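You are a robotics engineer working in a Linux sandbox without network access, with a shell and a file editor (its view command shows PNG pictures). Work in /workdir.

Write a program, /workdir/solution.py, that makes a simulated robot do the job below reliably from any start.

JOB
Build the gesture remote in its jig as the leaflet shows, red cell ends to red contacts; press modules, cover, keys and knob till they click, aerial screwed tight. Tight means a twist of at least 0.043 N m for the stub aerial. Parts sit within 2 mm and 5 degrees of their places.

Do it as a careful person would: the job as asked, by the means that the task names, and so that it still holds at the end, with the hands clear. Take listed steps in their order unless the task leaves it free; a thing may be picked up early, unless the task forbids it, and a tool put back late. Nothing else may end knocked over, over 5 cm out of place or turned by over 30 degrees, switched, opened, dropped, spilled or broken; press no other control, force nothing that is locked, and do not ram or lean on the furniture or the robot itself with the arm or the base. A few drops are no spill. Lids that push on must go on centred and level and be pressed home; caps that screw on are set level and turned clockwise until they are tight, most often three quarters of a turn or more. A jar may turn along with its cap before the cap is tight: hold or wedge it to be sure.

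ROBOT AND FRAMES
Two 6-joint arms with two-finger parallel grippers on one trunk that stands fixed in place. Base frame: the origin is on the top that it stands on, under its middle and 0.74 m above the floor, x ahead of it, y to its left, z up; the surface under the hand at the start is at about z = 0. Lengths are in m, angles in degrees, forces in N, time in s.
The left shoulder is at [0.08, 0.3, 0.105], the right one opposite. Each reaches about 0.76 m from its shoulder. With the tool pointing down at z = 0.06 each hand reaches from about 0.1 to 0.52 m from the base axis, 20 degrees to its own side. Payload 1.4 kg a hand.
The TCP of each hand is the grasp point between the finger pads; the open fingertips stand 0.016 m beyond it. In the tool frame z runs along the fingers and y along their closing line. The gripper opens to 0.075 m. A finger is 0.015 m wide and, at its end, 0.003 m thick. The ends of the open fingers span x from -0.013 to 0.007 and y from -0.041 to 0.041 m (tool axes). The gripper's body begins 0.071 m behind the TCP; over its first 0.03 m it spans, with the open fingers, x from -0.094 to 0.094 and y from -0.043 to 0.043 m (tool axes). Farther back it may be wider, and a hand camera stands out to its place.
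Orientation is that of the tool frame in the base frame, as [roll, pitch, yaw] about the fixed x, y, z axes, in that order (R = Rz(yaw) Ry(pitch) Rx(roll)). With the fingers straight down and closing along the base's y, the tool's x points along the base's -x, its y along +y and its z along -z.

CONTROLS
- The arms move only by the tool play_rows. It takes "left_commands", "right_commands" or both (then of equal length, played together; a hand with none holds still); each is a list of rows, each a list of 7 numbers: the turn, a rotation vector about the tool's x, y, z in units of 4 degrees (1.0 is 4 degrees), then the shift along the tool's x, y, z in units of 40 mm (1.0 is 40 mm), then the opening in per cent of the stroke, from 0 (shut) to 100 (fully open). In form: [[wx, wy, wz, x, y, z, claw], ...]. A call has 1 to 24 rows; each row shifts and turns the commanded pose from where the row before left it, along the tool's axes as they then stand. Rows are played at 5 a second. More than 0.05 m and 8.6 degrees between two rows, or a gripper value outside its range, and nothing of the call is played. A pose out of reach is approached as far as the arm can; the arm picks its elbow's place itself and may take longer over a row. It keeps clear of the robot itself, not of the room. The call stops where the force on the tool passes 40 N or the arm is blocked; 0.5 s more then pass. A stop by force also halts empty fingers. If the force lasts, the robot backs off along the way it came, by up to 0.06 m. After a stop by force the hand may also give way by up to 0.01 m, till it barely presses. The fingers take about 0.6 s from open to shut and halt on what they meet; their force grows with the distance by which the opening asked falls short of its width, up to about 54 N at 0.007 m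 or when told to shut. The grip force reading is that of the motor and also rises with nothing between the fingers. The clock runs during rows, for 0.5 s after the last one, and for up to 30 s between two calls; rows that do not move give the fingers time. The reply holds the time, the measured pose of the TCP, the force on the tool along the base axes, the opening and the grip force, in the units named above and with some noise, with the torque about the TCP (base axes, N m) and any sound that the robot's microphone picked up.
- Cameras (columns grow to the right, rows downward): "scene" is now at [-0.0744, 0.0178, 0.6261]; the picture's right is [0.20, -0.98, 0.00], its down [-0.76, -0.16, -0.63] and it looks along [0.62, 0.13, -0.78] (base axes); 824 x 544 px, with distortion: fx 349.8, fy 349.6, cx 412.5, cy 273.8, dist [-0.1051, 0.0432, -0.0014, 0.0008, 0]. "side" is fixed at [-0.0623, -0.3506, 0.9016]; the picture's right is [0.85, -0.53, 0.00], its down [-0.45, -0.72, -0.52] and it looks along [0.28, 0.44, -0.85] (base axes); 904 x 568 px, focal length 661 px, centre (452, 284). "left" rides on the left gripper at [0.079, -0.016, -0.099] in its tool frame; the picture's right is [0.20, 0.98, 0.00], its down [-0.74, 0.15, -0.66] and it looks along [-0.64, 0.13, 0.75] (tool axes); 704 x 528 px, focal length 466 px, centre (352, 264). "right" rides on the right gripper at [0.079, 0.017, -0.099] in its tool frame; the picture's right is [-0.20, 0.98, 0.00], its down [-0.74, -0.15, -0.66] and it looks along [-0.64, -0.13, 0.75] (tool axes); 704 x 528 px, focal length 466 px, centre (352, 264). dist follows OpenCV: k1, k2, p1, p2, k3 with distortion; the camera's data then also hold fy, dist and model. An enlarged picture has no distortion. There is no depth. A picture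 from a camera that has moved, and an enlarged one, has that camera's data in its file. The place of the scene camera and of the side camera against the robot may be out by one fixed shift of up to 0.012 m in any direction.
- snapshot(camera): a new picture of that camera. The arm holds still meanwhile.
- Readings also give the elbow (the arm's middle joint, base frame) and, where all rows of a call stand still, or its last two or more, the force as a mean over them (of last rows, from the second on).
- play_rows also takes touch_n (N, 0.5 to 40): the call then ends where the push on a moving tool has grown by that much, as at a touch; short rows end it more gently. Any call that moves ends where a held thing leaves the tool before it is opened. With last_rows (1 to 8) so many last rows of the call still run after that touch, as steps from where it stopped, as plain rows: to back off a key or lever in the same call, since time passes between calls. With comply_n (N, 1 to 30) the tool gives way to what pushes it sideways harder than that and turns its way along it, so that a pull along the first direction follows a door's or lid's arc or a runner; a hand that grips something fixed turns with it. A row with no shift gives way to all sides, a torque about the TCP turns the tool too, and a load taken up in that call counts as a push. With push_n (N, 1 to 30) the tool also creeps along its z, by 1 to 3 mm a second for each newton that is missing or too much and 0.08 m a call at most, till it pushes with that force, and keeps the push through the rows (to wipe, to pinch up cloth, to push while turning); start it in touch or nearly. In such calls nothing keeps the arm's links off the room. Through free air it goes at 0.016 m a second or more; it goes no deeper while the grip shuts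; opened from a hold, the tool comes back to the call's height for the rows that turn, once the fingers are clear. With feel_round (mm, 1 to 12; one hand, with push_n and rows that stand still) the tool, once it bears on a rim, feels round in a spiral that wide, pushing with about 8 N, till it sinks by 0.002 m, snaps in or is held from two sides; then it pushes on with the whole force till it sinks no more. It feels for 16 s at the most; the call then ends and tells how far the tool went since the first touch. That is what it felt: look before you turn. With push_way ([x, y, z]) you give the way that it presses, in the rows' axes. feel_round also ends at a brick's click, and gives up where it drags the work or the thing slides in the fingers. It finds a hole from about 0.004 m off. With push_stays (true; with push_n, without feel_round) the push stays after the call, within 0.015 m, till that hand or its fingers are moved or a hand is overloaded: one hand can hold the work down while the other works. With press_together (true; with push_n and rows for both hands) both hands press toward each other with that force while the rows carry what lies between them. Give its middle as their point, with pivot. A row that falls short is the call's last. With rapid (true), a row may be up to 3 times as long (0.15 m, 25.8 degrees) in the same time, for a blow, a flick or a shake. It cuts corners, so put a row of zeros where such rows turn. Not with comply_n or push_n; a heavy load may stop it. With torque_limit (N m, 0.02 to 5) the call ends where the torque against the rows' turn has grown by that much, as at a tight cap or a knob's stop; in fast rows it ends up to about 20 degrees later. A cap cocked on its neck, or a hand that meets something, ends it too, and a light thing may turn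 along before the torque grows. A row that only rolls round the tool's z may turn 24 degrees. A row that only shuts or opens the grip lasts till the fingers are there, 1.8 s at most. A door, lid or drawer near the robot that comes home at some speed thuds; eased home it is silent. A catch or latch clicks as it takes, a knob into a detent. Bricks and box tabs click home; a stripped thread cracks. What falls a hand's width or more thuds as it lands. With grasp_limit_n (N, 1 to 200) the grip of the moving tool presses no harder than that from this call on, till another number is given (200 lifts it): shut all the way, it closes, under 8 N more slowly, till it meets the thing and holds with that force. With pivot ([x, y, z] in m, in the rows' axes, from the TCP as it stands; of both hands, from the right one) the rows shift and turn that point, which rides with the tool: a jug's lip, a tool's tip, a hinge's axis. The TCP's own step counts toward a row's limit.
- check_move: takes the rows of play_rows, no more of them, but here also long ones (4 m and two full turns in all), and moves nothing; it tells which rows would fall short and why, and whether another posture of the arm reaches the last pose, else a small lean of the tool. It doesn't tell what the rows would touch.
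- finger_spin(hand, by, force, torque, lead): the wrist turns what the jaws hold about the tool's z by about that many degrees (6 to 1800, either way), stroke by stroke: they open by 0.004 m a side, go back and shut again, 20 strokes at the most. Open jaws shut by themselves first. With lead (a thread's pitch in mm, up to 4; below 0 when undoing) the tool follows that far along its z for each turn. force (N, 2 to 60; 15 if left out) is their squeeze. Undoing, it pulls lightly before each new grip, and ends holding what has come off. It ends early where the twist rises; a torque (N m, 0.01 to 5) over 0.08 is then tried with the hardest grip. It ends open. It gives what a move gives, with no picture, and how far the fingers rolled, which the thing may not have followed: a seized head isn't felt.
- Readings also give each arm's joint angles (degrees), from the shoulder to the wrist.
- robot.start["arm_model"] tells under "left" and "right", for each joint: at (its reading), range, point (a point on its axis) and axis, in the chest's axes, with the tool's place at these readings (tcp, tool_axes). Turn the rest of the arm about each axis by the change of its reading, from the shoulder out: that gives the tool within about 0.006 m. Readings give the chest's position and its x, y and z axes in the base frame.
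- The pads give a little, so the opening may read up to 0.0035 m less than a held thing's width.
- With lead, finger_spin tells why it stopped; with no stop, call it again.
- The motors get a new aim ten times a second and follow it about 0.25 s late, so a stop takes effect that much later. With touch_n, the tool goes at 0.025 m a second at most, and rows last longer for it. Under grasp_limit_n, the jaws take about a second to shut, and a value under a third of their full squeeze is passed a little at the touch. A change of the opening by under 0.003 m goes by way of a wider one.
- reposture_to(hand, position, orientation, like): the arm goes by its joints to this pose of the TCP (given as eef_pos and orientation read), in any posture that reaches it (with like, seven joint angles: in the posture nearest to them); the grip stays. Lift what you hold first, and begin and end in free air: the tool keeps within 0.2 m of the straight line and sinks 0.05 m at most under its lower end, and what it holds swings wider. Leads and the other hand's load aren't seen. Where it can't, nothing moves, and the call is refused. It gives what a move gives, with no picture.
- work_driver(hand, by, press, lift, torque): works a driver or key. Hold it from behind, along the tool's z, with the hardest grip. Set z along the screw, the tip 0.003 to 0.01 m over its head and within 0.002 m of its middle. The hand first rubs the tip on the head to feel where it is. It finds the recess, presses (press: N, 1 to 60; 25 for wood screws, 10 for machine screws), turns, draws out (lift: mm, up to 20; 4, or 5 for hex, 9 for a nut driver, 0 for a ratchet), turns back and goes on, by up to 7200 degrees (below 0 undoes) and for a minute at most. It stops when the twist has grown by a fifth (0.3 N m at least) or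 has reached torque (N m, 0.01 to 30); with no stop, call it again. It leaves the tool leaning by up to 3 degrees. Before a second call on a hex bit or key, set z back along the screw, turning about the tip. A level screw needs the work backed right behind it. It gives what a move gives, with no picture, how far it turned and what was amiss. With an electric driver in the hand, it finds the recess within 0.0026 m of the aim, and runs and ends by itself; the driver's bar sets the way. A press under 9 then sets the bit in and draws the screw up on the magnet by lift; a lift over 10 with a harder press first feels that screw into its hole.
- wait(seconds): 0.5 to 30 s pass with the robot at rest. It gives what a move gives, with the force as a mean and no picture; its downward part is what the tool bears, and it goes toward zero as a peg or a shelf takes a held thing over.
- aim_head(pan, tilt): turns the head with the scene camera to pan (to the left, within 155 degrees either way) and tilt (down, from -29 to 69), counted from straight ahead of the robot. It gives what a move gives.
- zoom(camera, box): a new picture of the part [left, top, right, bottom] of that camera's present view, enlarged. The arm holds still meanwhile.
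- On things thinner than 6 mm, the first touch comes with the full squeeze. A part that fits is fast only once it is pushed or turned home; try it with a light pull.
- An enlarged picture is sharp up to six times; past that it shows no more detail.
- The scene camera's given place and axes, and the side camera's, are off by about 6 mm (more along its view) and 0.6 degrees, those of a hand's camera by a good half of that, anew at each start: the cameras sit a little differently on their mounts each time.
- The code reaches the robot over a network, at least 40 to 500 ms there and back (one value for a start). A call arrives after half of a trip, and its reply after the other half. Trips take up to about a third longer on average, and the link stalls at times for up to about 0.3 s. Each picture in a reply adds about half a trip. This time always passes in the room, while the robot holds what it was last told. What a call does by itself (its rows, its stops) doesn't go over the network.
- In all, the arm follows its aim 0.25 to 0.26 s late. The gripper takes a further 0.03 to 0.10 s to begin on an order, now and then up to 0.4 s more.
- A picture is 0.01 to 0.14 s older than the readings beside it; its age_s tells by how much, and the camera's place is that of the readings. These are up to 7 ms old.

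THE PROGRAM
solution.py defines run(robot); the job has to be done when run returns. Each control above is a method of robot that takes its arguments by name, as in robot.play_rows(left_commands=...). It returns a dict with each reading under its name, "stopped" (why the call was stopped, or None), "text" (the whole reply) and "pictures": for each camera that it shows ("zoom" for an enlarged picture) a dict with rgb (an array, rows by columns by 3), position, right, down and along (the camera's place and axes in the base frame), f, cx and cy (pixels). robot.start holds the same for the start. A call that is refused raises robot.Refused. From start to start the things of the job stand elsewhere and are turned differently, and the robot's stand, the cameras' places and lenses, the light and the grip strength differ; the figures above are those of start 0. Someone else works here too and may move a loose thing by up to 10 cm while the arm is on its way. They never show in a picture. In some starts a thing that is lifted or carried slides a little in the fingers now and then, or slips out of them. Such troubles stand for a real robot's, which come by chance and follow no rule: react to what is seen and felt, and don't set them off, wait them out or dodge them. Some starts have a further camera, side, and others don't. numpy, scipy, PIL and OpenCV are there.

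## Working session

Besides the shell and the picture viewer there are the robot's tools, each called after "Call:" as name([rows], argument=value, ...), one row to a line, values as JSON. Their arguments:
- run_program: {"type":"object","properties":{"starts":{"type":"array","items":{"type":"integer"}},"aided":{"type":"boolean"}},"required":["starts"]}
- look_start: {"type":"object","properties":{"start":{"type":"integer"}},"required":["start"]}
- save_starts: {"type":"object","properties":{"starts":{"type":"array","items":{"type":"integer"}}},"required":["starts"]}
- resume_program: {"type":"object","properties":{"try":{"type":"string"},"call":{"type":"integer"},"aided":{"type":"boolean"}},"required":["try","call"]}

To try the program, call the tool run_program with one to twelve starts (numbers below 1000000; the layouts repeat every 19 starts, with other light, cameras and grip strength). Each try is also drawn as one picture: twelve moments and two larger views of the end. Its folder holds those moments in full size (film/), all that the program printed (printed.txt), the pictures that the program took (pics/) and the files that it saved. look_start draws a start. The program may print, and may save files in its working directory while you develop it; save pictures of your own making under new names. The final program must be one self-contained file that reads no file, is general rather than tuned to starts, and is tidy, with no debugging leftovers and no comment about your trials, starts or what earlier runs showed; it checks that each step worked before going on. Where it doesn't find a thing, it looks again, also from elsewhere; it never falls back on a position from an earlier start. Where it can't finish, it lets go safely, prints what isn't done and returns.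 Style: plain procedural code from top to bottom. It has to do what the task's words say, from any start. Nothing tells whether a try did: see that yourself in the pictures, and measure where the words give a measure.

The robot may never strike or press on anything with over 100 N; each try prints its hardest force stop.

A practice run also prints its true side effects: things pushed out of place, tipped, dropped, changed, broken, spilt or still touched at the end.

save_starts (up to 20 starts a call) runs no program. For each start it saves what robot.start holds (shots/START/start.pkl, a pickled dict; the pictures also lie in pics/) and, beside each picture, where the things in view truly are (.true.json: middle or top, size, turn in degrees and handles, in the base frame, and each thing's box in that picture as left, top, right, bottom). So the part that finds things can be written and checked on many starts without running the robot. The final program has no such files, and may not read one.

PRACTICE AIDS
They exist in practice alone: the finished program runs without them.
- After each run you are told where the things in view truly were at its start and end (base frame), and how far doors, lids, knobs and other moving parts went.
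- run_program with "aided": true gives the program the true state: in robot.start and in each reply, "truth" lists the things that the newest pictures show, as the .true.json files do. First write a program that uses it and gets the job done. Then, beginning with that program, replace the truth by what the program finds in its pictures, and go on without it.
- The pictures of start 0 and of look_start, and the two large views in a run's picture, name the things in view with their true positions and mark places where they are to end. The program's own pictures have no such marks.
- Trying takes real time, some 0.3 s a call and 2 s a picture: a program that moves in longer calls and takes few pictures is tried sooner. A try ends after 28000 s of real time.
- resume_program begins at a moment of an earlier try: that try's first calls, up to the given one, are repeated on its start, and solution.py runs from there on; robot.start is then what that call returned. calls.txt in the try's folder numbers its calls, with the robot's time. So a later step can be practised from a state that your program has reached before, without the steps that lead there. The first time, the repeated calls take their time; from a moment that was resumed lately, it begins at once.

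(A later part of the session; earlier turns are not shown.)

```bash
cd /workdir && cat src/20_arm.py src/30_edges.py src/40_room.py
```

```text
# ---------------------------------------------------------------- the arms and their errors
# Joint angles here: swing, shoulder, elbow, wrist, sideways tilt and roll, counted alike for both arms.

JOINT_RANGES = np.radians([[-135, 135], [-85, 115], [18, 172], [-88, 88], [-85, 85], [-118, 118]])
# The errors of an arm: joint offsets, shift and turn of its foot, shift and turn of its tool, sag of two joints.
ERROR_SIZES = np.r_[np.radians([2.5] * 6), [7 * MM] * 3, np.radians([0.6] * 3), [1.2 * MM] * 3, np.radians([0.3] * 3),
                    np.radians([2, 0.5])]


def reading(reply, side):
    return pose(reply[side + '_eef_pos'], Rotation.from_euler('xyz', reply[side + '_orientation'], degrees=True).as_matrix())


def camera_pose(picture):
    return pose(picture['position'], Rotation.from_matrix(np.c_[picture['right'], picture['down'], picture['along']]).as_matrix())


def make_arm(start, side):
    model = start['arm_model'][side]
    foot, shoulder, _, elbow, wrist, tilt, roll = np.array(model['point']) + start['chest position']
    roll_axis = unit(np.array(model['axis'][6]))
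    centre = roll + roll_axis * ((tilt - roll) @ roll_axis)
    return {'side': side, 'outward': np.sign(foot[1]), 'foot': foot * [1, 1, 0],
            'shoulder': (np.linalg.norm((shoulder - foot)[:2]), shoulder[2]),
            'links': np.linalg.norm([elbow - shoulder, wrist - elbow, centre - wrist], axis=1),
            'bend': np.radians(angle_between(elbow - shoulder, wrist - elbow) - model['at'][3]),
            'tcp': np.array(model['tool_axes']) @ (np.array(model['tcp']) + start['chest position'] - centre),
            'camera': inverse(reading(start, side)) @ camera_pose(start['pictures'][side]), 'mount': np.eye(4),
            'errors': np.zeros(len(ERROR_SIZES)), 'sightings': [], 'fix': np.eye(4), 'parked': False,
            'read': reading(start, side), 'opening': start[side + '_grip_width'], 'claw': 100.0, 'held': None}


def arm_points(arm, q):
    """Shoulder, elbow, wrist and wrist centre."""
    slants = np.cumsum(q[..., 1:4], -1) + [0, arm['bend'], 0]
    steps = np.stack([np.sin(slants), np.cos(slants)], -1) * arm['links'][:, None]
    out, up = np.moveaxis(np.cumsum(np.insert(steps, 0, arm['shoulder'], -2), -2), -1, 0)
    return np.stack([out * np.cos(q[..., :1]), out * np.sin(q[..., :1]), up], -1) + arm['foot']


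def forward(arm, q):
    degrees = np.degrees(q)
    R = (turn(UP, degrees[..., 0]) @ turn(ASIDE, degrees[..., 1:4].sum(-1)) @ turn(AHEAD, degrees[..., 4])
         @ turn(UP, degrees[..., 5]))
    return pose(arm_points(arm, q)[..., 3, :] + R @ arm['tcp'], R)


def joints_for(arm, T):
    """The joint angles for a tool pose; NaN where it is too far."""
    centre = T[..., :3, 3] - T[..., :3, :3] @ arm['tcp'] - arm['foot']
    swing = np.arctan2(centre[..., 1], centre[..., 0])
    cos, sin = np.cos(swing)[..., None], np.sin(swing)[..., None]
    out_row, side_row = cos * T[..., 0, :3] + sin * T[..., 1, :3], cos * T[..., 1, :3] - sin * T[..., 0, :3]
    slant = np.arctan2(out_row[..., 2], T[..., 2, 2]) % (2 * np.pi)
    upper, fore, last = arm['links']
    out = np.hypot(centre[..., 0], centre[..., 1]) - arm['shoulder'][0] - last * np.sin(slant)
    up = centre[..., 2] - arm['shoulder'][1] - last * np.cos(slant)
    with np.errstate(invalid='ignore'):
        crook = np.arccos((out ** 2 + up ** 2 - upper ** 2 - fore ** 2) / (2 * upper * fore))
    shoulder = np.arctan2(out, up) - np.arctan2(fore * np.sin(crook), upper + fore * np.cos(crook))
    elbow = crook - arm['bend']
    return np.stack([swing, shoulder, elbow, slant - shoulder - elbow, -np.arcsin(np.clip(side_row[..., 2], -1, 1)),
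                     np.arctan2(side_row[..., 0], side_row[..., 1])], -1)


def error_parts(arm, errors, q):
    """The joints' errors at these angles, and the errors of foot and tool as poses."""
    offsets = np.broadcast_to(errors[:6], q.shape).copy()
    offsets[..., 1] += errors[18] * (0.5 * np.sin(q[..., 1]) - 0.2)
    offsets[..., 3] += errors[19] * np.sin(q[..., 1:4].sum(-1))
    return offsets, nudged(np.eye(4), errors[6:12], arm['foot']), nudged(np.eye(4), errors[12:18])


def true_pose(arm, q, errors=None):
    offsets, foot, tool = error_parts(arm, arm['errors'] if errors is None else errors, q)
    return foot @ forward(arm, q + offsets) @ tool


def joints_to_reach(arm, T):
    """The joint angles to ask for, so that the tool truly gets to T."""
    _, foot, tool = error_parts(arm, arm['errors'], np.zeros(6))
    q = joints_for(arm, inverse(foot) @ T @ inverse(tool))
    return q - error_parts(arm, arm['errors'], q - arm['errors'][:6])[0]


def joint_room(q):
    """Degrees left to the nearest end of a joint's range."""
    return np.nan_to_num(np.degrees(np.minimum(q - JOINT_RANGES[:, 0], JOINT_RANGES[:, 1] - q).min(-1)), nan=-99.0)


def hand_pose(arm):
    """Where the tool truly is: by the arm's calibration, and by what its camera last saw here."""
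    return arm['fix'] @ true_pose(arm, joints_for(arm, arm['read']))


def calibrate(arm):
    """Fit the arm's errors to its sightings: the joint angles, the camera's true pose and the weights of that."""
    q, cameras, weights = [np.array(column) for column in zip(*arm['sightings'])]
    seen = cameras @ inverse(arm['mount'] @ arm['camera'])
    roots = np.swapaxes(np.linalg.cholesky(weights), 1, 2)

    def misfit(errors):
        return (roots @ difference(true_pose(arm, q, errors), seen)[..., None])[..., 0]

    for _ in range(4):
        now = misfit(arm['errors'])
        slopes = np.stack([(misfit(arm['errors'] + step) - now) * 1e3 for step in np.diag(ERROR_SIZES) / 1e3], -1)
        trust = 1 / np.sqrt(1 + np.sum(now ** 2, 1, keepdims=True) / 30)
        slopes, now = (slopes * trust[..., None]).reshape(-1, len(ERROR_SIZES)), (now * trust).ravel()
        arm['errors'] = arm['errors'] - ERROR_SIZES * np.linalg.solve(
            slopes.T @ slopes + np.eye(len(ERROR_SIZES)), slopes.T @ now + arm['errors'] / ERROR_SIZES)


def tool_pose(position, facing, pitch=0.0, lean=0.0):
    """The tool with its camera facing that heading, and the fingers pitched that way and leant sideways."""
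    return pose(position, turn(UP, facing) @ turn(ASIDE, 180 - np.asarray(pitch, float)) @ turn(AHEAD, lean))


# ---------------------------------------------------------------- pictures, and fitting shapes to their edges

def make_view(picture, gain=(1.0, 1.0, 1.0)):
    """A picture with its camera's pose, free of distortion and colour cast."""
    rgb, f, cx, cy = picture['rgb'], picture['f'], picture['cx'] - 0.5, picture['cy'] - 0.5
    if picture.get('dist') is not None:
        lens = np.array([[f, 0, cx], [0, picture.get('fy', f), cy], [0, 0, 1]])
        rgb = cv2.undistort(rgb, lens, np.array(picture['dist'], float), None, np.array([[f, 0, cx], [0, f, cy], [0, 0, 1]]))
    return {'T': camera_pose(picture), 'f': f, 'centre': np.array([cx, cy]), 'raw': rgb, 'in front': [],
            'gain': np.array(gain, np.float32), 'size': np.array(rgb.shape[1::-1])}


def smooth_image(view, blur=0.7):
    return cv2.GaussianBlur(view['raw'].astype(np.float32), (0, 0), blur) * view['gain']


def project(view, points):
    local = carry(inverse(view['T']), points)
    return local[..., :2] / np.maximum(local[..., 2:], 1e-3) * view['f'] + view['centre']


def rays(view, pixels):
    flat = (np.asarray(pixels, float) - view['centre']) / view['f']
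    return unit(np.concatenate([flat, np.ones_like(flat[..., :1])], -1)) @ view['T'][:3, :3].T


def at_height(view, pixel, z):
    way, origin = rays(view, pixel), view['T'][:3, 3]
    return origin + way * ((z - origin[2]) / way[..., 2:])


def in_picture(view, pixels, margin=0):
    return np.all((pixels >= margin) & (pixels <= view['size'] - 1 - margin), -1)


def sample(image, pixels):
    flat = pixels.reshape(len(pixels), -1, 2).astype(np.float32)
    values = cv2.remap(image, flat, None, cv2.INTER_LINEAR, borderMode=cv2.BORDER_REPLICATE)
    return values.reshape(pixels.shape[:-1] + image.shape[2:])


def look_along(view, things, pixels):
    """What the things, given as (shape, pose), should show at the pixels: distance, thing, solid, normal, colour."""
    origin, ways = view['T'][:3, 3], rays(view, pixels)
    distance, which, solid = np.full(len(ways), np.inf), np.full(len(ways), -1), np.full(len(ways), -1)
    normal, colour = np.zeros((len(ways), 3)), np.full((len(ways), 3), np.nan)
    for index, (shape, T) in enumerate(things):
        middle = carry(T, shape['middle']) - origin
        near = np.flatnonzero(middle @ middle - (ways @ middle) ** 2 < shape['radius'] ** 2)
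        if len(near):
            found, face = cast_rays(shape, T, origin, ways[near])
            nearer = found < distance[near]
            hit, face = near[nearer], face[nearer]
            distance[hit], which[hit], solid[hit] = found[nearer], index, shape['owner'][face]
            normal[hit] = shape['planes'][face, :3] @ T[:3, :3].T
            colour[hit] = np.array([COLOURS[name] for name in shape['colours']], float)[solid[hit]]
    return distance, which, solid, normal, colour * (0.76 + 0.24 * normal[:, 2:])


def visible_edges(view, shape, T, others=(), count=500):
    """Points on the edges of a shape that the view should show, with the colours to expect on both sides."""
    front = shape['planes'][:, :3] @ carry(inverse(T), view['T'][:3, 3]) > shape['planes'][:, 3]
    a, b = shape['faces'].T
    sharp = np.sum(shape['planes'][a, :3] * shape['planes'][b, :3], 1) < 0.8
    drawn = (front[a] != front[b]) | (front[a] & front[b] & sharp)
    corners = carry(T, shape['corners'])
    ahead = (corners - view['T'][:3, 3]) @ view['T'][:3, 2] > 0.02
    drawn &= ahead[shape['edges']].all(1)
    edges, owner, outline = shape['edges'][drawn], shape['owner'][a[drawn]], (front[a] != front[b])[drawn]
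    if not len(edges):
        return None
    pixels = project(view, corners)
    spans = pixels[edges[:, 1]] - pixels[edges[:, 0]]
    lengths = np.linalg.norm(spans, axis=1) + 1e-9
    ends = np.cumsum(lengths)
    stations = np.arange(1.0, ends[-1], max(2.5, ends[-1] / 20000))
    on = np.searchsorted(ends, stations)
    share = (1 - (ends[on] - stations) / lengths[on])[:, None]
    points = corners[edges[on, 0]] * (1 - share) + corners[edges[on, 1]] * share
    at = project(view, points)
    keep = np.flatnonzero(in_picture(view, at, 4))
    if len(keep) < 4:
        return None
    keep = keep[np.linspace(0, len(keep) - 1, min(len(keep), 2 * count)).astype(int)]
    on, share, points, at = on[keep], share[keep], points[keep], at[keep]
    across = unit(spans[on][:, ::-1] * [1, -1])
    seen = look_along(view, [(shape, T)] + list(others), np.r_[at - 0.6 * across, at + 0.6 * across])
    distance, which, solid, normal, colour = [np.stack(np.split(x, 2)) for x in seen]
    depth = np.linalg.norm(points - view['T'][:3, 3], axis=1)
    slack = 0.0004 + 3 * depth / view['f']
    own = (which == 0) & ((np.abs(distance - depth) < slack) | ((solid == owner[on]) & outline[on]))
    shown = own.any(0) & (own | (distance > depth - 2 * slack)).all(0)
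    tints = np.log(colour + DARKNESS)
    step = tints[1] - tints[0]
    plain = ~(np.linalg.norm(step, axis=1) > 0.35)
    distinct = (~plain | (np.sum(normal[0] * normal[1], 1) < 0.8) | (np.isnan(colour[0, :, 0]) != np.isnan(colour[1, :, 0]))
                | ~(np.abs(distance[0] - np.minimum(distance[1], 9)) < 6 * slack))
    keep = shown & distinct
    if keep.sum() < 4:
        return None
    return {'points': carry(inverse(T), points[keep]), 'across': across[keep], 'plain': plain[keep],
            'before': colour[0, keep], 'after': colour[1, keep], 'edge': edges[on[keep]], 'share': share[keep]}


def hue_part(tints):
    return tints - tints.mean(-1, keepdims=True)


def edge_evidence(image, edges, pixels, reach):
    """For offsets across each edge: how steeply the picture changes there, and how well its two sides suit the edge."""
    across = edges['across'][:, None]
    offsets = np.arange(-reach - 3, reach + 4)[None, :, None]
    line = pixels[:, None] + offsets * across
    along = across[..., ::-1] * [1, -1]
    profile = (sample(image, line - along) + sample(image, line) + sample(image, line + along)) / 3
    change = profile[:, 4:-2] - profile[:, 2:-4]
    plain = edges['plain'][:, None]
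    expected = unit(np.nan_to_num(edges['after'] - edges['before']))[:, None]
    steep = np.where(plain, np.linalg.norm(change, axis=2), np.sum(change * expected, 2))
    tints = np.log(profile + DARKNESS)
    before, after = tints[:, 1:-5], tints[:, 5:-1]
    strength = np.linalg.norm(tints[:, 4:-2] - tints[:, 2:-4], axis=2)
    misfit = 0
    for got, want in ((before, edges['before']), (after, edges['after'])):
        want = hue_part(np.log(want + DARKNESS))[:, None]
        off = np.linalg.norm(hue_part(got) - want, axis=2) / (0.22 + 0.35 * np.linalg.norm(want, axis=2))
        misfit = misfit + np.nan_to_num(off) ** 2
    quality = strength ** 2 / (strength ** 2 + 0.12 ** 2) * (steep > 0) / (1 + misfit ** 2) * np.where(plain, 0.6, 1.0)
    return steep, quality


def edge_peaks(image, edges, pixels, reach):
    """The three likeliest offsets of each edge in the picture, in pixels, and their qualities."""
    steep, quality = edge_evidence(image, edges, pixels, reach + 1)
    left, mid, right = steep[:, :-2], steep[:, 1:-1], steep[:, 2:]
    peak = (mid > left) & (mid >= right)
    offset = np.arange(-reach, reach + 1) + np.clip(0.5 * (left - right) / np.minimum(left - 2 * mid + right, -1e-6), -0.5, 0.5)
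    quality = quality[:, 1:-1] * peak * np.sqrt(np.clip(mid / (mid.max(1, keepdims=True) + 1e-6), 0, 1))
    best = np.argsort(-quality, axis=1)[:, :3]
    return np.take_along_axis(offset, best, 1), np.take_along_axis(quality, best, 1)


def pixel_slopes(view, points, about):
    """How the pixels of the points move when these shift, and turn about a point."""
    local = carry(inverse(view['T']), points)
    slopes = np.zeros((len(points), 2, 3))
    slopes[:, 0, 0] = slopes[:, 1, 1] = 1
    slopes[:, :, 2] = -local[:, :2] / local[:, 2:]
    slopes = slopes * (view['f'] / local[:, 2])[:, None, None] @ view['T'][:3, :3].T
    return np.concatenate([slopes, np.cross((points - about)[:, None], slopes)], 2)


def coarse_align(view, shape, T, others, reach, twists=(0.0,)):
    """The pose of the shape, swung round the camera and about its upright, whose edges best meet the picture's."""
    edges = visible_edges(view, shape, T, list(others) + view['in front'], 300)
    if edges is None:
        return T
    stride = max(1, int(round(reach / 14)))
    tints = np.log(smooth_image(view, 0.5 + 0.6 * stride) + DARKNESS)
    expected = unit(np.nan_to_num(np.log((edges['after'] + DARKNESS) / (edges['before'] + DARKNESS))))[:, None]
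    steps = np.arange(-reach, reach + 1, stride)
    shifts = np.stack(np.meshgrid(steps, steps), -1).reshape(-1, 2)
    best = (-np.inf, T)
    for twist in twists:
        trial = nudged(T, np.r_[0, 0, 0, T[:3, 2] * np.radians(twist)])
        pixels = project(view, carry(trial, edges['points']))
        spots, across = pixels[:, None] + shifts, edges['across'][:, None] * stride
        change = sample(tints, spots + across) - sample(tints, spots - across)
        gain = np.where(edges['plain'][:, None], 0.3 * np.linalg.norm(change, axis=2), np.sum(change * expected, 2))
        score = np.tanh(gain / 0.3).sum(0)
        if score.max() > best[0]:
            middle = pixels.mean(0)
            swing = turn_between(rays(view, middle), rays(view, middle + shifts[score.argmax()]))
            best = (score.max(), nudged(trial, np.r_[0, 0, 0, rotation_vector(swing)], view['T'][:3, 3]))
    return best[1]


def fit_edges(views, shape, T, others=(), guess=None, weights=None, reaches=(10, 5, 3), count=400):
    """Move a shape till its edges lie on those in the views.

    Gives the pose, the share of the expected edges that were met, and the weights of the result.
    """
    guess = T if guess is None else guess
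    weights = spread(30, 30) if weights is None else weights
    images = [smooth_image(view) for view in views]
    share, total = 0.0, weights
    for reach in reaches:
        found = []
        for view, image in zip(views, images):
            edges = visible_edges(view, shape, T, list(others) + view['in front'], count)
            if edges is not None:
                pixels = project(view, carry(T, edges['points']))
                found.append((view, edges, pixels) + edge_peaks(image, edges, pixels, reach))
        if not found:
            return T, 0.0, weights
        for width in np.linspace(0.7, 0.35, 4) * reach:
            total, pull, met, wanted = weights.copy(), weights @ difference(guess, T), 0.0, 0.0
            for view, edges, pixels, offsets, qualities in found:
                points = carry(T, edges['points'])
                gaps = offsets - np.sum((project(view, points) - pixels) * edges['across'], 1)[:, None]
                votes = qualities * np.exp(-0.5 * (gaps / width) ** 2)
                pick = votes.argmax(1)[:, None]
                gap, vote = np.take_along_axis(gaps, pick, 1)[:, 0], np.take_along_axis(votes, pick, 1)[:, 0]
                slopes = np.einsum('ni,nij->nj', edges['across'], pixel_slopes(view, points, T[:3, 3]))
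                trust = vote * min(1.0, 60 / len(vote)) / max(0.8, 0.5 * width) ** 2
                total += slopes.T @ (slopes * trust[:, None])
                pull += slopes.T @ (gap * trust)
                met += vote.sum()
                wanted += np.where(edges['plain'], 0.6, 1.0).sum()
            T = nudged(T, np.linalg.solve(total, pull))
            share = met / wanted
    return T, share, total


# ---------------------------------------------------------------- what stands in the hands' way

def built_solids(job):
    """What can be seen of the remote as far as it is built, in its own frame."""
    done = [part for part in job['parts'] if part['done']]
    kinds = [part['kind'] for part in done]
    if 'cover' in kinds:
        solids, hidden = set_at(place_at(0, 0, BOARD_SEAT), STEMS), ('cell', 'board', 'module')
    else:
        solids, hidden = ([], ('cell',)) if 'board' in kinds else (TRAY_INSIDE, ())
    return TRAY + solids + [solid for part in done if part['kind'] not in hidden for solid in set_at(part['place'], part['solids'])]


def update_bench(job):
    job['bench shape'] = make_shape(built_solids(job) + MAT)


def loose_things(job, but=None):
    return [(part['shape'], part['T']) for part in job['parts']
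            if part['T'] is not None and not part['done'] and part is not but]


def fixed_things(job):
    feet = [cone('black', *(arm['foot'][:2] + arm['errors'][6:8]) / MM, 0, 130, 90) for arm in job['arms']]
    posts = feet + [cone('black', 0, 0, 0, 40, 100), cone('black', 0, 0, 0, 600, 50)]
    return [(job['bench shape'], job['bench']), (make_shape(PEGS + RAILS + LEAFLET), job['bench']), (make_shape(posts), np.eye(4))]


def height_map(things, centre, half, step):
    """The heights of the things' tops on a square grid."""
    corner, size = centre[:2] - half, int(2 * half / step) + 1
    heights, outlines = np.zeros((size, size), np.float32), []
    for shape, T in things:
        points = carry(T, shape['corners'])
        cells = np.round((points[:, :2] - corner) / step * 16).astype(np.int32)
        outlines += [(points[ring, 2].max(), cells[ring]) for ring in shape['rings']]
    for top, cells in sorted(outlines, key=lambda outline: outline[0]):
        cv2.fillConvexPoly(heights, cv2.convexHull(cells), float(top), shift=4)
    return {'corner': corner, 'step': step, 'heights': heights}


def widened(chart, margin):
    size = 2 * int(round(margin / chart['step'])) + 1
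    return {**chart, 'heights': cv2.dilate(chart['heights'], cv2.getStructuringElement(cv2.MORPH_ELLIPSE, (size, size)))}


def heights_at(chart, points):
    cells = np.clip(((points[..., :2] - chart['corner']) / chart['step'] + 0.5).astype(int), 0, len(chart['heights']) - 1)
    return chart['heights'][cells[..., 1], cells[..., 0]]


def hand_outline():
    """Points on the hand in its own frame, with how far each moves out with the held width and with the gap beside it."""
    points = []
    for z, least, thick in [(15.5, -4, 2), (12.5, -7, 2.8), (9, -10, 3.6), (4, -14.5, 4.5), (-2, -20, 5.4), (-10, -27, 6.5),
                            (-22, -37.5, 11), (-38, -52, 17.5), (-57, -85, 26)]:
        for side in (-1, 1):
            along = np.linspace(least, 7, int(np.ceil((7 - least) / (5 if z > -12 else 15))) + 1)
            points += [(x, side * thick, z, side, side) for x in along]
            points += [(x, side * 0.7, z, side, side * out) for x in (along if z > 15 else (least, 7)) for out in (0, 0.7)]
    points += [(x, y, -58, 0, 0) for x in (-85, -60, -30, 0) for y in (-42, -20, 0, 20, 42)]
    points += [(x, y, z, 0, 0) for x, z in [(72, -90), (100, -100)] for y in (-32, -10, 10, 32)]
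    points += [(x, y, -170, 0, 0) for x in (-80, -10) for y in (-40, 40)]
    return np.array(points) * [MM, MM, MM, 1, 1]


HAND = hand_outline()


def hand_points(T, width, gap):
    sideways = HAND[:, 3] * np.asarray(width)[..., None] / 2 + HAND[:, 4] * gap
    return carry(T, HAND[:, :3]) + sideways[..., None] * T[..., None, :3, 1]


def surroundings(job, centre, but):
    """Height maps round a place, each with the cost of a hand that is clear of it but not of the one before."""
    fixed = fixed_things(job)
    hard, both = [height_map(things, centre, 0.22, MM) for things in (fixed, fixed + loose_things(job, but))]
    return [(widened(both, 4 * MM), 0.0), (widened(both, 2 * MM), 0.6), (widened(both, MM), 1.5), (both, 4.0),
            (widened(hard, MM), 9.0), (hard, 12.0)]


def crowding(charts, T, widths, gap):
    """The cost of the hand's nearness to other things at each of the poses."""
    cost = np.full(len(T), np.inf)
    for first in range(0, len(T), 1500):
        which = np.arange(first, min(first + 1500, len(T)))
        points = hand_points(T[which], widths[which], gap)
        for chart, price in charts:
            clear = (points[..., 2] > heights_at(chart, points) + 1.2 * MM).all(1)
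            cost[which[clear]] = price
            which, points = which[~clear], points[~clear]
    return cost


def strain(arm, T, rise=0.03):
    """The cost of tool poses to an arm that must also get that far above them."""
    q = joints_to_reach(arm, np.stack([T, shifted(T, rise * UP)]))
    room, elbow = joint_room(q).min(0), np.nan_to_num(np.degrees(q[..., 2]).min(0))
    folded = np.clip(np.degrees(q[0, ..., 2]) - 135, 0, None)
    cost = ((angle_between(T[..., :3, 2], -UP) / 28) ** 2 + 1.5 * np.clip(1 - room / 7, 0, None)
            + np.clip(45 - elbow, 0, None) / 12 + folded / 15)
    return np.where(room > 1.0, cost, np.inf)
```

```bash
cd /workdir && cat src/45_motion.py src/50_views.py src/90_run.py dev/x1.py dev/hooks.py dev/core.py dev/show.py build.py
```

```text
# ---------------------------------------------------------------- moving

def note_readings(job, reply):
    for arm in job['arms']:
        arm['read'], arm['opening'] = reading(reply, arm['side']), reply[arm['side'] + '_grip_width']
    return reply


def command_for(arm, T):
    """The pose to ask for, so that the tool truly gets to T."""
    q = joints_to_reach(arm, inverse(arm['fix']) @ T)
    if np.isnan(q).any():
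        raise RuntimeError('a pose is out of reach')
    return forward(arm, q)


def rows_through(arm, commands, stride=0.04):
    rows = []
    for A, B in zip([arm['read']] + list(commands), commands):
        step, (mm, degrees) = difference(B, A), apart(B, A)
        count = int(max(mm * MM / stride, degrees / 8)) + 1
        stations = [nudged(A, step * k / count) for k in range(count + 1)]
        for first, second in zip(stations, stations[1:]):
            D = inverse(first) @ second
            rows.append(np.r_[np.degrees(rotation_vector(D[:3, :3])) / 4, D[:3, 3] / 0.04])
    return rows


def play(job, arm, rows, still=0, **options):
    rows = [[float(x) for x in row] + [arm['claw']] for row in list(rows) + [np.zeros(6)] * still]
    arm['parked'] = False
    for first in range(0, len(rows), 24):
        reply = note_readings(job, job['robot'].play_rows(**{arm['side'] + '_commands': rows[first:first + 24]}, **options))
        log_reply(job, arm, reply, rows, options)  #DEV
        if reply['stopped']:
            break
    return reply


def glide(job, arm, T, still=1, stride=0.04, **options):
    return play(job, arm, rows_through(arm, [command_for(arm, T)], stride), still, **options)


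def settle(job, arm, T, within=0.6, tries=3):
    """Correct the hand till it stands within so many mm of a pose."""
    for _ in range(tries):
        mm, degrees = apart(hand_pose(arm), T)
        if mm < within and degrees < 1.5 * within:
            break
        glide(job, arm, T, still=2)


def set_opening(arm, width):
    arm['claw'] = float(np.clip(width / 0.075 * 100, 0, 100))


def lifted(arm, q, floor, pull):
    """Joint angles with the tool at least that high and drawn in, leaning it outward as far as the wrist needs."""
    T = forward(arm, q)
    across = turn(UP, np.degrees(q[:, 0])) @ ASIDE
    spots = T[:, :3, 3] + np.clip(floor - T[:, 2, 3], 0, None)[:, None] * UP - pull[:, None] * np.cross(across, UP)
    trials = joints_for(arm, pose(spots, turn(across, -np.arange(0, 62, 2.0)[:, None]) @ T[:, :3, :3]))
    fits = joint_room(trials) >= np.minimum(joint_room(q) - 0.01, 1.0)
    return np.where(fits.any(0)[:, None], trials[fits.argmax(0), np.arange(len(q))], q)


def load_points(arm):
    """Points on the hand and what it holds, in the tool frame."""
    points = hand_points(np.eye(4), max(arm['opening'], arm['claw'] * 0.00075 * (arm['held'] is None)), 0.0)[::3]
    if arm['held'] is None:
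        return points
    shape = arm['held']['shape']
    grid = np.stack(np.meshgrid(*[np.linspace(a, b, int((b - a) / 0.025) + 2) for a, b in zip(shape['low'], shape['high'])]), -1)
    return np.vstack([points, carry(arm['in hand'], grid.reshape(-1, 3))])


def route(job, arm, goal):
    """Joint angles on a way up, across and down to the goal's, clear of everything."""
    start = joints_for(arm, arm['read'])
    ends = forward(arm, np.array([start, goal]))
    mm, degrees = apart(*ends)
    far = mm > 60 or degrees > 30
    chart = widened(height_map(fixed_things(job) + loose_things(job, arm['held']), np.array([0.2, 0.0]), 0.8, 0.005), 0.012)
    share = np.linspace(0, 1, int(max(mm / 25, np.degrees(np.abs(goal - start)).max() / 5)) + 2)
    between, points, best = start + share[:, None] * (goal - start), load_points(arm), (np.inf, None)
    for floor in np.arange(ends[:, 2, 3].min(), 0.27, 0.015):
        for pull in (0, 0.04, 0.08):
            if 10 * (floor + pull) < best[0]:
                way = lifted(arm, between, floor, pull * np.clip(3 * np.sin(np.pi * share), 0, 1))
                swept = carry(true_pose(arm, way), points)
                sunk = np.maximum(heights_at(chart, swept) + 0.012, 0.072 * far) - swept[..., 2]
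                cost = 10 * (floor + pull) + 100 * np.clip(sunk.max(1), 0, 0.02).sum()
                best = min(best, (cost, way), key=lambda pair: pair[0])
    rise = [lifted(arm, np.array([q] * 4), np.linspace(z, forward(arm, top)[2, 3], 5)[:4], np.zeros(4))
            for q, z, top in [(start, ends[0, 2, 3], best[1][0]), (goal, ends[1, 2, 3], best[1][-1])]]
    return np.vstack([rise[0], best[1], rise[1][::-1]])


def thinned(commands):
    """The poses without those that a single row can pass by."""
    kept = [commands[0]]
    for here, then in zip(commands[1:], commands[2:]):
        mm, degrees = apart(then, kept[-1])
        legs = np.diff([kept[-1][:3, 3], here[:3, 3], then[:3, 3]], axis=0)
        if mm > 39 or degrees > 7.9 or np.linalg.norm(np.cross(*legs)) > 0.004 * max(mm * MM, 0.002):
            kept.append(here)
    return kept[1:] + [commands[-1]]


def travel(job, arm, T):
    """Take the hand to a pose by a safe way, with the other arm parked."""
    if apart(hand_pose(arm), T)[0] > 60:
        arm['fix'] = np.eye(4)
    goal = joints_for(arm, command_for(arm, T))
    for _ in range(3):
        reply = play(job, arm, rows_through(arm, thinned(forward(arm, route(job, arm, goal)))), 1)
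        mm, degrees = apart(hand_pose(arm), T)
        if mm < 20 and degrees < 6:
            return settle(job, arm, T, 2.5)
        log(job, 'travel fell short', mm, degrees, reply['stopped'])  #DEV
    raise RuntimeError('the %s hand did not get through' % arm['side'])


def park(job, arm, swing=80):
    """Put an arm aside, out of the other's way and the scene camera's."""
    if arm['parked'] != swing:
        facing = swing * arm['outward']
        travel(job, arm, tool_pose(arm['foot'] + turn(UP, facing) @ [0.23, 0, 0.16], facing, 15))
        arm['parked'] = swing


def take_turn(job, arm):
    """Clear the bench for this arm."""
    for other in job['arms']:
        if other is not arm and other['parked'] != 80:
            park(job, other)


# ---------------------------------------------------------------- cameras, and where they truly are

MAT_TINT = np.log([COLOURS['mat'][0] / COLOURS['mat'][1], 1, COLOURS['mat'][2] / COLOURS['mat'][1]])
GROUND = make_shape(TABLE)


def arm_of(job, camera):
    return next((arm for arm in job['arms'] if arm['side'] == camera), None)


def camera_now(job, camera):
    arm, eye = arm_of(job, camera), job['eyes'][camera]
    return hand_pose(arm) @ arm['mount'] @ arm['camera'] if arm else camera_pose(eye['picture']) @ eye['fix']


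def zoom_box(job, camera, point, span):
    """The part of a camera's view that shows about that many metres round a point."""
    picture = job['eyes'][camera]['picture']
    x, y, z = carry(inverse(camera_now(job, camera)), point)
    flat, size = np.array([x, y]) / z, np.array(picture['rgb'].shape[1::-1])
    if picture.get('dist') is not None:
        flat = flat * (1 + picture['dist'][0] * (flat @ flat) + picture['dist'][1] * (flat @ flat) ** 2)
    half = size / 2 * np.clip(span / z * picture['f'] / size[1], 1 / 6, 1)
    centre = np.clip(flat * picture['f'] + [picture['cx'], picture['cy']], half, size - half)
    return [int(round(v)) for v in np.r_[centre - half, centre + half]]


def take_view(job, camera, point=None, span=None):
    """A new view from a camera: the whole of it, or enlarged round a point."""
    arm, eye = arm_of(job, camera), job['eyes'][camera]
    if point is None:
        picture = eye['picture'] = job['robot'].snapshot(camera=camera)['pictures'][camera]
    else:
        picture = job['robot'].zoom(camera=camera, box=zoom_box(job, camera, point, span))['pictures']['zoom']
    view = {**make_view(picture, (1, 1, 1) if eye['gain'] is None else eye['gain']), 'camera': camera}
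    if arm:
        arm['read'] = view['T'] @ inverse(arm['camera'])
        aim_view(job, view)
    else:
        view['T'] = view['T'] @ eye['fix']
    return view


def aim_view(job, view):
    """Put a hand's view where that hand is now known to be, with the hand and its load in front."""
    arm = arm_of(job, view['camera'])
    view['T'], view['in front'] = camera_now(job, arm['side']), [(make_shape(finger_solids(arm['opening']) + PALM), hand_pose(arm))]


def bench_things(job):
    return [(job['bench shape'], job['bench']), (GROUND, job['bench'])]


def picture_grid(view, count=30):
    return np.stack(np.meshgrid(*[np.linspace(3, size - 4, count) for size in view['size']]), -1).reshape(-1, 2)


def gain_from_mat(colours):
    """The gains that give the mat its known tint, from colours that are mostly the mat's."""
    bright = colours[colours.sum(1) >= np.median(colours.sum(1))] + 1.0
    return np.exp(MAT_TINT - np.median(np.log(bright / bright[:, 1:2]), 0)).astype(np.float32)


def balance_colours(job, view):
    """Learn a camera's colour cast from the mat."""
    grid = picture_grid(view, 50)
    expected = look_along(view, bench_things(job) + loose_things(job) + view['in front'], grid)[4]
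    colours = sample(cv2.blur(view['raw'], (5, 5)).astype(np.float32), grid[np.abs(expected - COLOURS['mat']).max(1) < 1])
    greenness = np.log((colours[:, 1] + 1) / (colours[:, 0] + 1))
    if len(colours) > 50:
        view['gain'] = job['eyes'][view['camera']]['gain'] = gain_from_mat(colours[np.abs(greenness - np.median(greenness)) < 0.12])


def find_bench(job):
    """Find the mat and the jig on it; they fix the frame in which everything else is measured."""
    view = take_view(job, 'scene')
    step = 4 * MM
    x, y = np.meshgrid(np.arange(0.0, 0.72, step), np.arange(-0.8, 0.8, step))
    pixels = project(view, np.stack([x, y, 0 * x + MAT_TOP], -1))
    plan = sample(smooth_image(view, 1.0), pixels) + 1
    usable = in_picture(view, pixels) & (plan.sum(2) > 0.5 * np.median(plan.sum(2)))
    greenness = np.log(plan[..., 1] / plan[..., 0])
    mat_level = np.percentile(greenness[usable], 92)
    is_mat = usable & (np.abs(greenness - mat_level) < 0.12)
    view['gain'] = job['eyes']['scene']['gain'] = gain_from_mat(plan[is_mat])
    evidence = np.where(is_mat, 1.0, np.where(usable & (greenness < mat_level), -1.0, 0.0)).astype(np.float32)
    u, v = np.meshgrid(np.arange(-55, 56) * step, np.arange(-100, 101) * step)
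    best = (-np.inf, None)
    for facing in range(-105, -74, 3):
        right, away, _ = np.moveaxis(np.stack([u, v, 0 * u], -1) @ turn(UP, facing) / MM, -1, 0)
        pattern = np.where((np.abs(right) < 340) & (np.abs(away - 15) < 160), 1.0, -1.0)
        pattern[(np.abs(right) < 92) & (np.abs(away) < 60)] = -3.0
        _, score, _, (column, row) = cv2.minMaxLoc(cv2.matchTemplate(evidence, pattern.astype(np.float32), cv2.TM_CCORR))
        best = max(best, (score, pose([x[0, column + 55], y[row + 100, 0], MAT_TOP], turn(UP, facing))), key=lambda pair: pair[0])
    shape, T = job['bench shape'], best[1]
    T = fit_edges([view], shape, T, [(GROUND, T)], weights=spread(12, 1.2), reaches=(8, 5, 3), count=900)[0]
    close = take_view(job, 'scene', T[:3, 3], 0.2)
    T = coarse_align(close, shape, T, [(GROUND, T)], 25)
    T, share, _ = fit_edges([view, close], shape, T, [(GROUND, T)], weights=spread(12, 1.2), reaches=(6, 4, 3, 2), count=900)
    log(job, 'bench', share, T[:3, 3] / MM, heading(T[:3, 0]))  #DEV
    if share < 0.25:
        return False
    job['bench'] = pose(at_height(view, project(view, T[:3, 3]), MAT_TOP), turn(UP, heading(T[:3, 0])))
    job['eyes']['scene']['fix'] = inverse(view['T'] @ inverse(job['eyes']['scene']['fix'])) @ job['bench'] @ inverse(T) @ view['T']
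    return True


def held_things(arm):
    return [] if arm['held'] is None else [(arm['held']['shape'], hand_pose(arm) @ arm['in hand'])]


def locate_hand(job, arm, view, mm=2.0, degrees=0.5, learn=False):
    """Correct where a hand is taken to be, by the bench in its view. Gives the share of the bench's edges that were met."""
    shape, bench, hand = job['bench shape'], job['bench'], hand_pose(arm)
    others = [(GROUND, bench)] + loose_things(job, arm['held']) + held_things(arm)
    prior = weights_from(spread(mm, degrees), hand[:3, 3] - bench[:3, 3])
    scale = view['f'] / job['eyes'][arm['side']]['picture']['f']
    T = coarse_align(view, shape, bench, others, 70, (-5, -2.5, 0, 2.5, 5)) if mm > 5 else bench
    reaches = [int(r * scale ** 0.7) for r in ((14, 8, 4, 3) if mm > 1 else (6, 3, 2))]
    T, share, weights = fit_edges([view], shape, T, others, bench, prior, reaches, 700)
    log(job, 'locate', arm['side'], share, difference(bench @ inverse(T) @ hand, hand) * DEV_UNITS)  #DEV
    if share > 0.2:
        arm['fix'] = bench @ inverse(T) @ arm['fix']
        aim_view(job, view)
        if learn:
            seen = weights_from(weights - 0.99 * prior, bench[:3, 3] - hand[:3, 3])
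            arm['sightings'].append((joints_for(arm, arm['read']), view['T'], loosened(seen, spread(0.5, 0.15))))
    return share


def locate_fingers(job, arm, view):
    """Learn how the camera sits on the hand, from the fingers in its view."""
    hand, fingers = hand_pose(arm), make_shape(finger_solids(arm['opening']))
    local = {**view, 'T': arm['camera'], 'in front': []}
    known = inverse(arm['mount'])
    if 'mount weights' not in arm:
        arm['mount weights'] = weights_from(spread(3, 0.3), arm['camera'][:3, 3])
        T = coarse_align(local, fingers, known, [], 20)
    else:
        T = known
    T, share, weights = fit_edges([local], fingers, T, [], known, arm['mount weights'], (8, 4, 3))
    log(job, 'fingers', arm['side'], share, difference(T, np.eye(4)) * DEV_UNITS)  #DEV
    if share > 0.12:
        arm['mount'], arm['mount weights'] = inverse(T), loosened(weights, spread(0.7, 0.3))
        aim_view(job, view)


def viewpoint(job, arm, target, swivel=0, pitch=0, lean=0):
    """A pose from which the hand's camera sees a point, as near as can be to the one wished for."""
    wish = np.array([swivel, pitch, lean, 0.08])
    trials = np.stack(np.meshgrid(swivel + np.arange(-60, 61, 20), np.arange(-20, 61, 10), [0, lean],
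                                  np.arange(0.08, 0.36, 0.02)), -1).reshape(-1, 4)
    T = tool_pose(target, heading(target - arm['foot']) + trials[:, 0], trials[:, 1], trials[:, 2])
    T = shifted(T, -trials[:, 3:] * (T[:, :3, :3] @ unit(np.array([-0.45, 0, 1]))) - 0.045 * T[:, :3, 0])
    chart = widened(height_map(fixed_things(job) + loose_things(job, arm['held']), target, 0.5, 0.005), 0.02)
    swept = carry(T, load_points(arm))
    clear = (swept[..., 2] > np.maximum(heights_at(chart, swept) + 0.015, 0.085)).all(1)
    cost = np.where(clear & (joint_room(joints_to_reach(arm, T)) > 4), np.sum(((trials - wish) / [30, 15, 15, 0.05]) ** 2, 1), np.inf)
    if not np.isfinite(cost.min()):
        raise RuntimeError('no place to look from')
    return T[cost.argmin()]


def calibrate_arm(job, arm):
    """Look at the tray from several sides, and at the mat's near corner, to learn the arm's errors."""
    take_turn(job, arm)
    tray, corner = carry(job['bench'], np.array([[0, 0, 10], [-340 * arm['outward'], -145, 0]]) * MM)
    for count, (target, *wish) in enumerate([(tray, 0, 5, 0), (tray, 70, 0, 0), (tray, 20, 30, 18), (tray, -20, 0, -18),
                                             (tray, -70, 0, 0)]):
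        set_opening(arm, (0.075, 0.02)[count % 2])
        travel(job, arm, viewpoint(job, arm, target, *wish))
        view = take_view(job, arm['side'])
        if not arm['sightings']:
            balance_colours(job, view)
        locate_fingers(job, arm, view)
        locate_hand(job, arm, view, *((6, 1.5) if arm['sightings'] else (12, 4)), learn=True)
        log_view(job, 'calibrate', view, bench_things(job)[:1] + view['in front'])  #DEV
        if arm['sightings']:
            calibrate(arm)
        arm['fix'] = np.eye(4)
    log(job, 'errors', arm['errors'] / ERROR_SIZES)  #DEV
    if len(arm['sightings']) < 2:
        raise RuntimeError('the %s hand could not see the tray' % arm['side'])


# ---------------------------------------------------------------- the job

def begin(robot):
    start = robot.start
    job = {'robot': robot, 'arms': [make_arm(start, side) for side in ('left', 'right')], 'parts': make_parts(),
           'eyes': {name: {'picture': picture, 'gain': None, 'fix': np.eye(4)} for name, picture in start['pictures'].items()}}
    update_bench(job)
    for arm in job['arms']:
        q = joints_for(arm, arm['read'])[None]
        raised = lifted(arm, q, 0.19, np.array([0.1]))
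        aside = joints_for(arm, tool_pose(arm['foot'] + turn(UP, 80 * arm['outward']) @ [0.23, 0, 0.19], 80 * arm['outward'], 25))
        way = np.vstack([np.linspace(q[0], raised[0], 6), np.linspace(raised[0], aside, 16)])
        play(job, arm, rows_through(arm, thinned(forward(arm, way))))
        arm['parked'] = 80
    for pan in (0, 20, -20):
        aim_head(job, pan)
        if find_bench(job):
            return job
    raise RuntimeError('the jig was not found')


NAMES={'red-tipped cell':'cell','main board':'board','remote cover':'cover','speed knob':'knob'}
def tname(t): return NAMES.get(t['name'],t['name'].replace(' cap',''))
def run(robot):
    job=begin(robot); truth=robot.start.get('truth',[])
    survey(job,job['parts'])
    for t in truth:
        ps=[p for p in job['parts'] if p['name']==tname(t) and p['T'] is not None]
        if not ps: print('MISSING',t['name'],t['centre'],t['tilt']); continue
        p=min(ps,key=lambda p:np.linalg.norm(carry(p['T'],p['shape']['middle'])-t['centre']))
        log(job,'cmp',p['name'],(carry(p['T'],p['shape']['middle'])-t['centre'])/MM,t['tilt'],angle_between(p['T'][:3,2],UP),t['yaw'],heading(p['T'][:3,0]))
    for arm in job['arms']: calibrate_arm(job,arm)
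    for part in job['parts']:
        if part['T'] is None: continue
        try:
            plan=plan_part(job,part); arm=plan['arm']; target=plan['from']@part['grips'][plan['grip']]
            rise = max(0.03, carry(part['T'], part['shape']['corners'])[:, 2].max() + 0.015 - (target[2, 3] - FINGERTIP))
            take_turn(job,arm); set_opening(arm,part['widths'][plan['grip']]+.012); travel(job,arm,above(arm,target,rise)); look_at(job,arm,part)
        except RuntimeError as e: log(job,'ERR',part['name'],e)
    for arm in job['arms']: park(job,arm)
# dev-only logging
import os, pickle, time, json
DEV_UNITS = np.array([1000, 1000, 1000, 57.3, 57.3, 57.3])
def _fmt(x):
    if isinstance(x, np.ndarray): return '[' + ' '.join('%.1f' % v for v in x.ravel()) + ']'
    if isinstance(x, (float, np.floating)): return '%.2f' % x
    return str(x)
def log(job, *a):
    with open('log.txt', 'a') as f: f.write('%5.0f %4.0f ' % (job.get('time', 0), time.process_time()) + ' '.join(_fmt(x) for x in a) + '\n')
def log_reply(job, arm, r, rows, options):
    job['time'] = r['time']; s = arm['side']; job['ncall'] = job.get('ncall', 0) + 1
    known = ('stopped', 'text', 'time', 'pictures', 'truth', 'chest position', 'chest axes', 'head pan, tilt')
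    extra = {k: v for k, v in r.items() if k not in known and not k.startswith(('left_', 'right_')) and 'allow a turn' not in k}
    if r['stopped'] or options or extra:
        log(job, '  reply', s, len(rows), {k: (_fmt(np.array(v)) if isinstance(v, list) else v) for k, v in options.items()}, r['stopped'] or '', extra or '', 'F', np.array(r[s + '_wrist_force']), 'w %.1f' % (r[s + '_grip_width'] * 1000))
def overlay(view,things,others=(),k=1,crop=None,gain=0.75,col=(0,255,255)):
    im=np.clip(view['raw']*view['gain'],0,255); im=(255*(im/255.)**gain).astype(np.uint8)
    im=cv2.resize(im,None,fx=k,fy=k,interpolation=cv2.INTER_CUBIC); allp=[]
    for i,(sh,T) in enumerate(things):
        e=visible_edges(view,sh,T,list(others)+[t for j,t in enumerate(things) if j!=i]+[t for t in view['in front'] if t[0] is not sh],700)
        if e is None: continue
        P=(project(view,carry(T,e['points']))+.5)*k-.5; allp.append(P)
        for p,pl in zip(P,e['plain']): 
            x,y=np.round(p).astype(int); im[y:y+1+(k>2),x:x+1+(k>2)]=(255,0,255) if pl else col
    if crop and allp:
        P=np.vstack(allp); c=(P.min(0)+P.max(0))/2; h=max(np.ptp(P,axis=0))/2*crop
        im=cv2.getRectSubPix(im,(int(2*h),int(2*h)),tuple(map(float,c)))
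    return im
def log_view(job, tag, view, things=(), **more):
    n = job['nview'] = job.get('nview', 0) + 1; os.makedirs('v', exist_ok=True)
    v = dict(view); v['raw'] = cv2.imencode('.jpg', view['raw'], [cv2.IMWRITE_JPEG_QUALITY, 96, cv2.IMWRITE_JPEG_SAMPLING_FACTOR, cv2.IMWRITE_JPEG_SAMPLING_FACTOR_444])[1]
    state = [(p['name'], p['T'], p['done']) for p in job['parts']]
    pickle.dump(dict(tag=tag, view=v, things=list(things), bench=job.get('bench'), parts=state, **more), open('v/%03d_%s.pkl' % (n, tag.replace(' ', '_')), 'wb'))
    log(job, '  view', n, tag)
import sys,os; sys.path.insert(0,'/workdir/dev')
import numpy as np, cv2, pickle, json, time, glob
from scipy.spatial.transform import Rotation
from mont import *
np.set_printoptions(precision=2,suppress=True,linewidth=200)
for _f in sorted(glob.glob('/workdir/src/*.py'))+['/workdir/dev/hooks.py']:
    exec(compile(open(_f).read(),_f,'exec'))
def V(l,gain=(1,1,1)):
    p=dict(l['pic']); p['rgb']=dec(p); return make_view(p,gain)
def LV(f):
    d=pickle.load(open(f,'rb')); d['view']['raw']=cv2.imdecode(d['view']['raw'],1); d['file']=f; return d
def rundir(r,s): return glob.glob(f'/workdir/runs/{int(r):03d}_start{s}*')[0]
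def views(r,s,pat='*'): return [LV(f) for f in sorted(glob.glob(rundir(r,s)+f'/v/*{pat}*.pkl'))]
def truth_of(s):
    tr=[json.load(open(f)) for f in glob.glob(f'/workdir/shots/{s%19}/**/*.true.json',recursive=True)]; out=[]
    for x in tr:
        for t in (x if isinstance(x,list) else x.get('things',x.get('truth'))):
            if not any(o['centre']==t['centre'] for o in out): out.append(t)
    return out
# usage: show.py run start n1,n2,.. [cols] [width]
from core import *
r,s=sys.argv[1:3]; ims=[];lab=[]
for n in sys.argv[3].split(','):
    for f in sorted(glob.glob(rundir(r,s)+('/v/%03d_*'%int(n) if n.isdigit() else f'/v/*{n}*'))):
        d=LV(f); ims.append(overlay(d['view'],d['things'])); lab.append(os.path.basename(f)[:-4])
mont(ims,cols=int(sys.argv[4]) if len(sys.argv)>4 else 3,w=int(sys.argv[5]) if len(sys.argv)>5 else 520,labels=lab)
# build.py [final | extra dev files...]
import sys,glob,re
src=''.join(open(f).read() for f in sorted(glob.glob('/workdir/src/*.py')))
if sys.argv[1:]==['final']:
    src=''.join(l for l in src.splitlines(True) if '#DEV' not in l).rstrip()+'\n'
else:
    src+=''.join('\n'+open(f).read() for f in ['/workdir/dev/hooks.py']+sys.argv[1:])
open('/workdir/solution.py','w').write(src); compile(src,'solution.py','exec'); print(len(src.splitlines()),'lines')
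```

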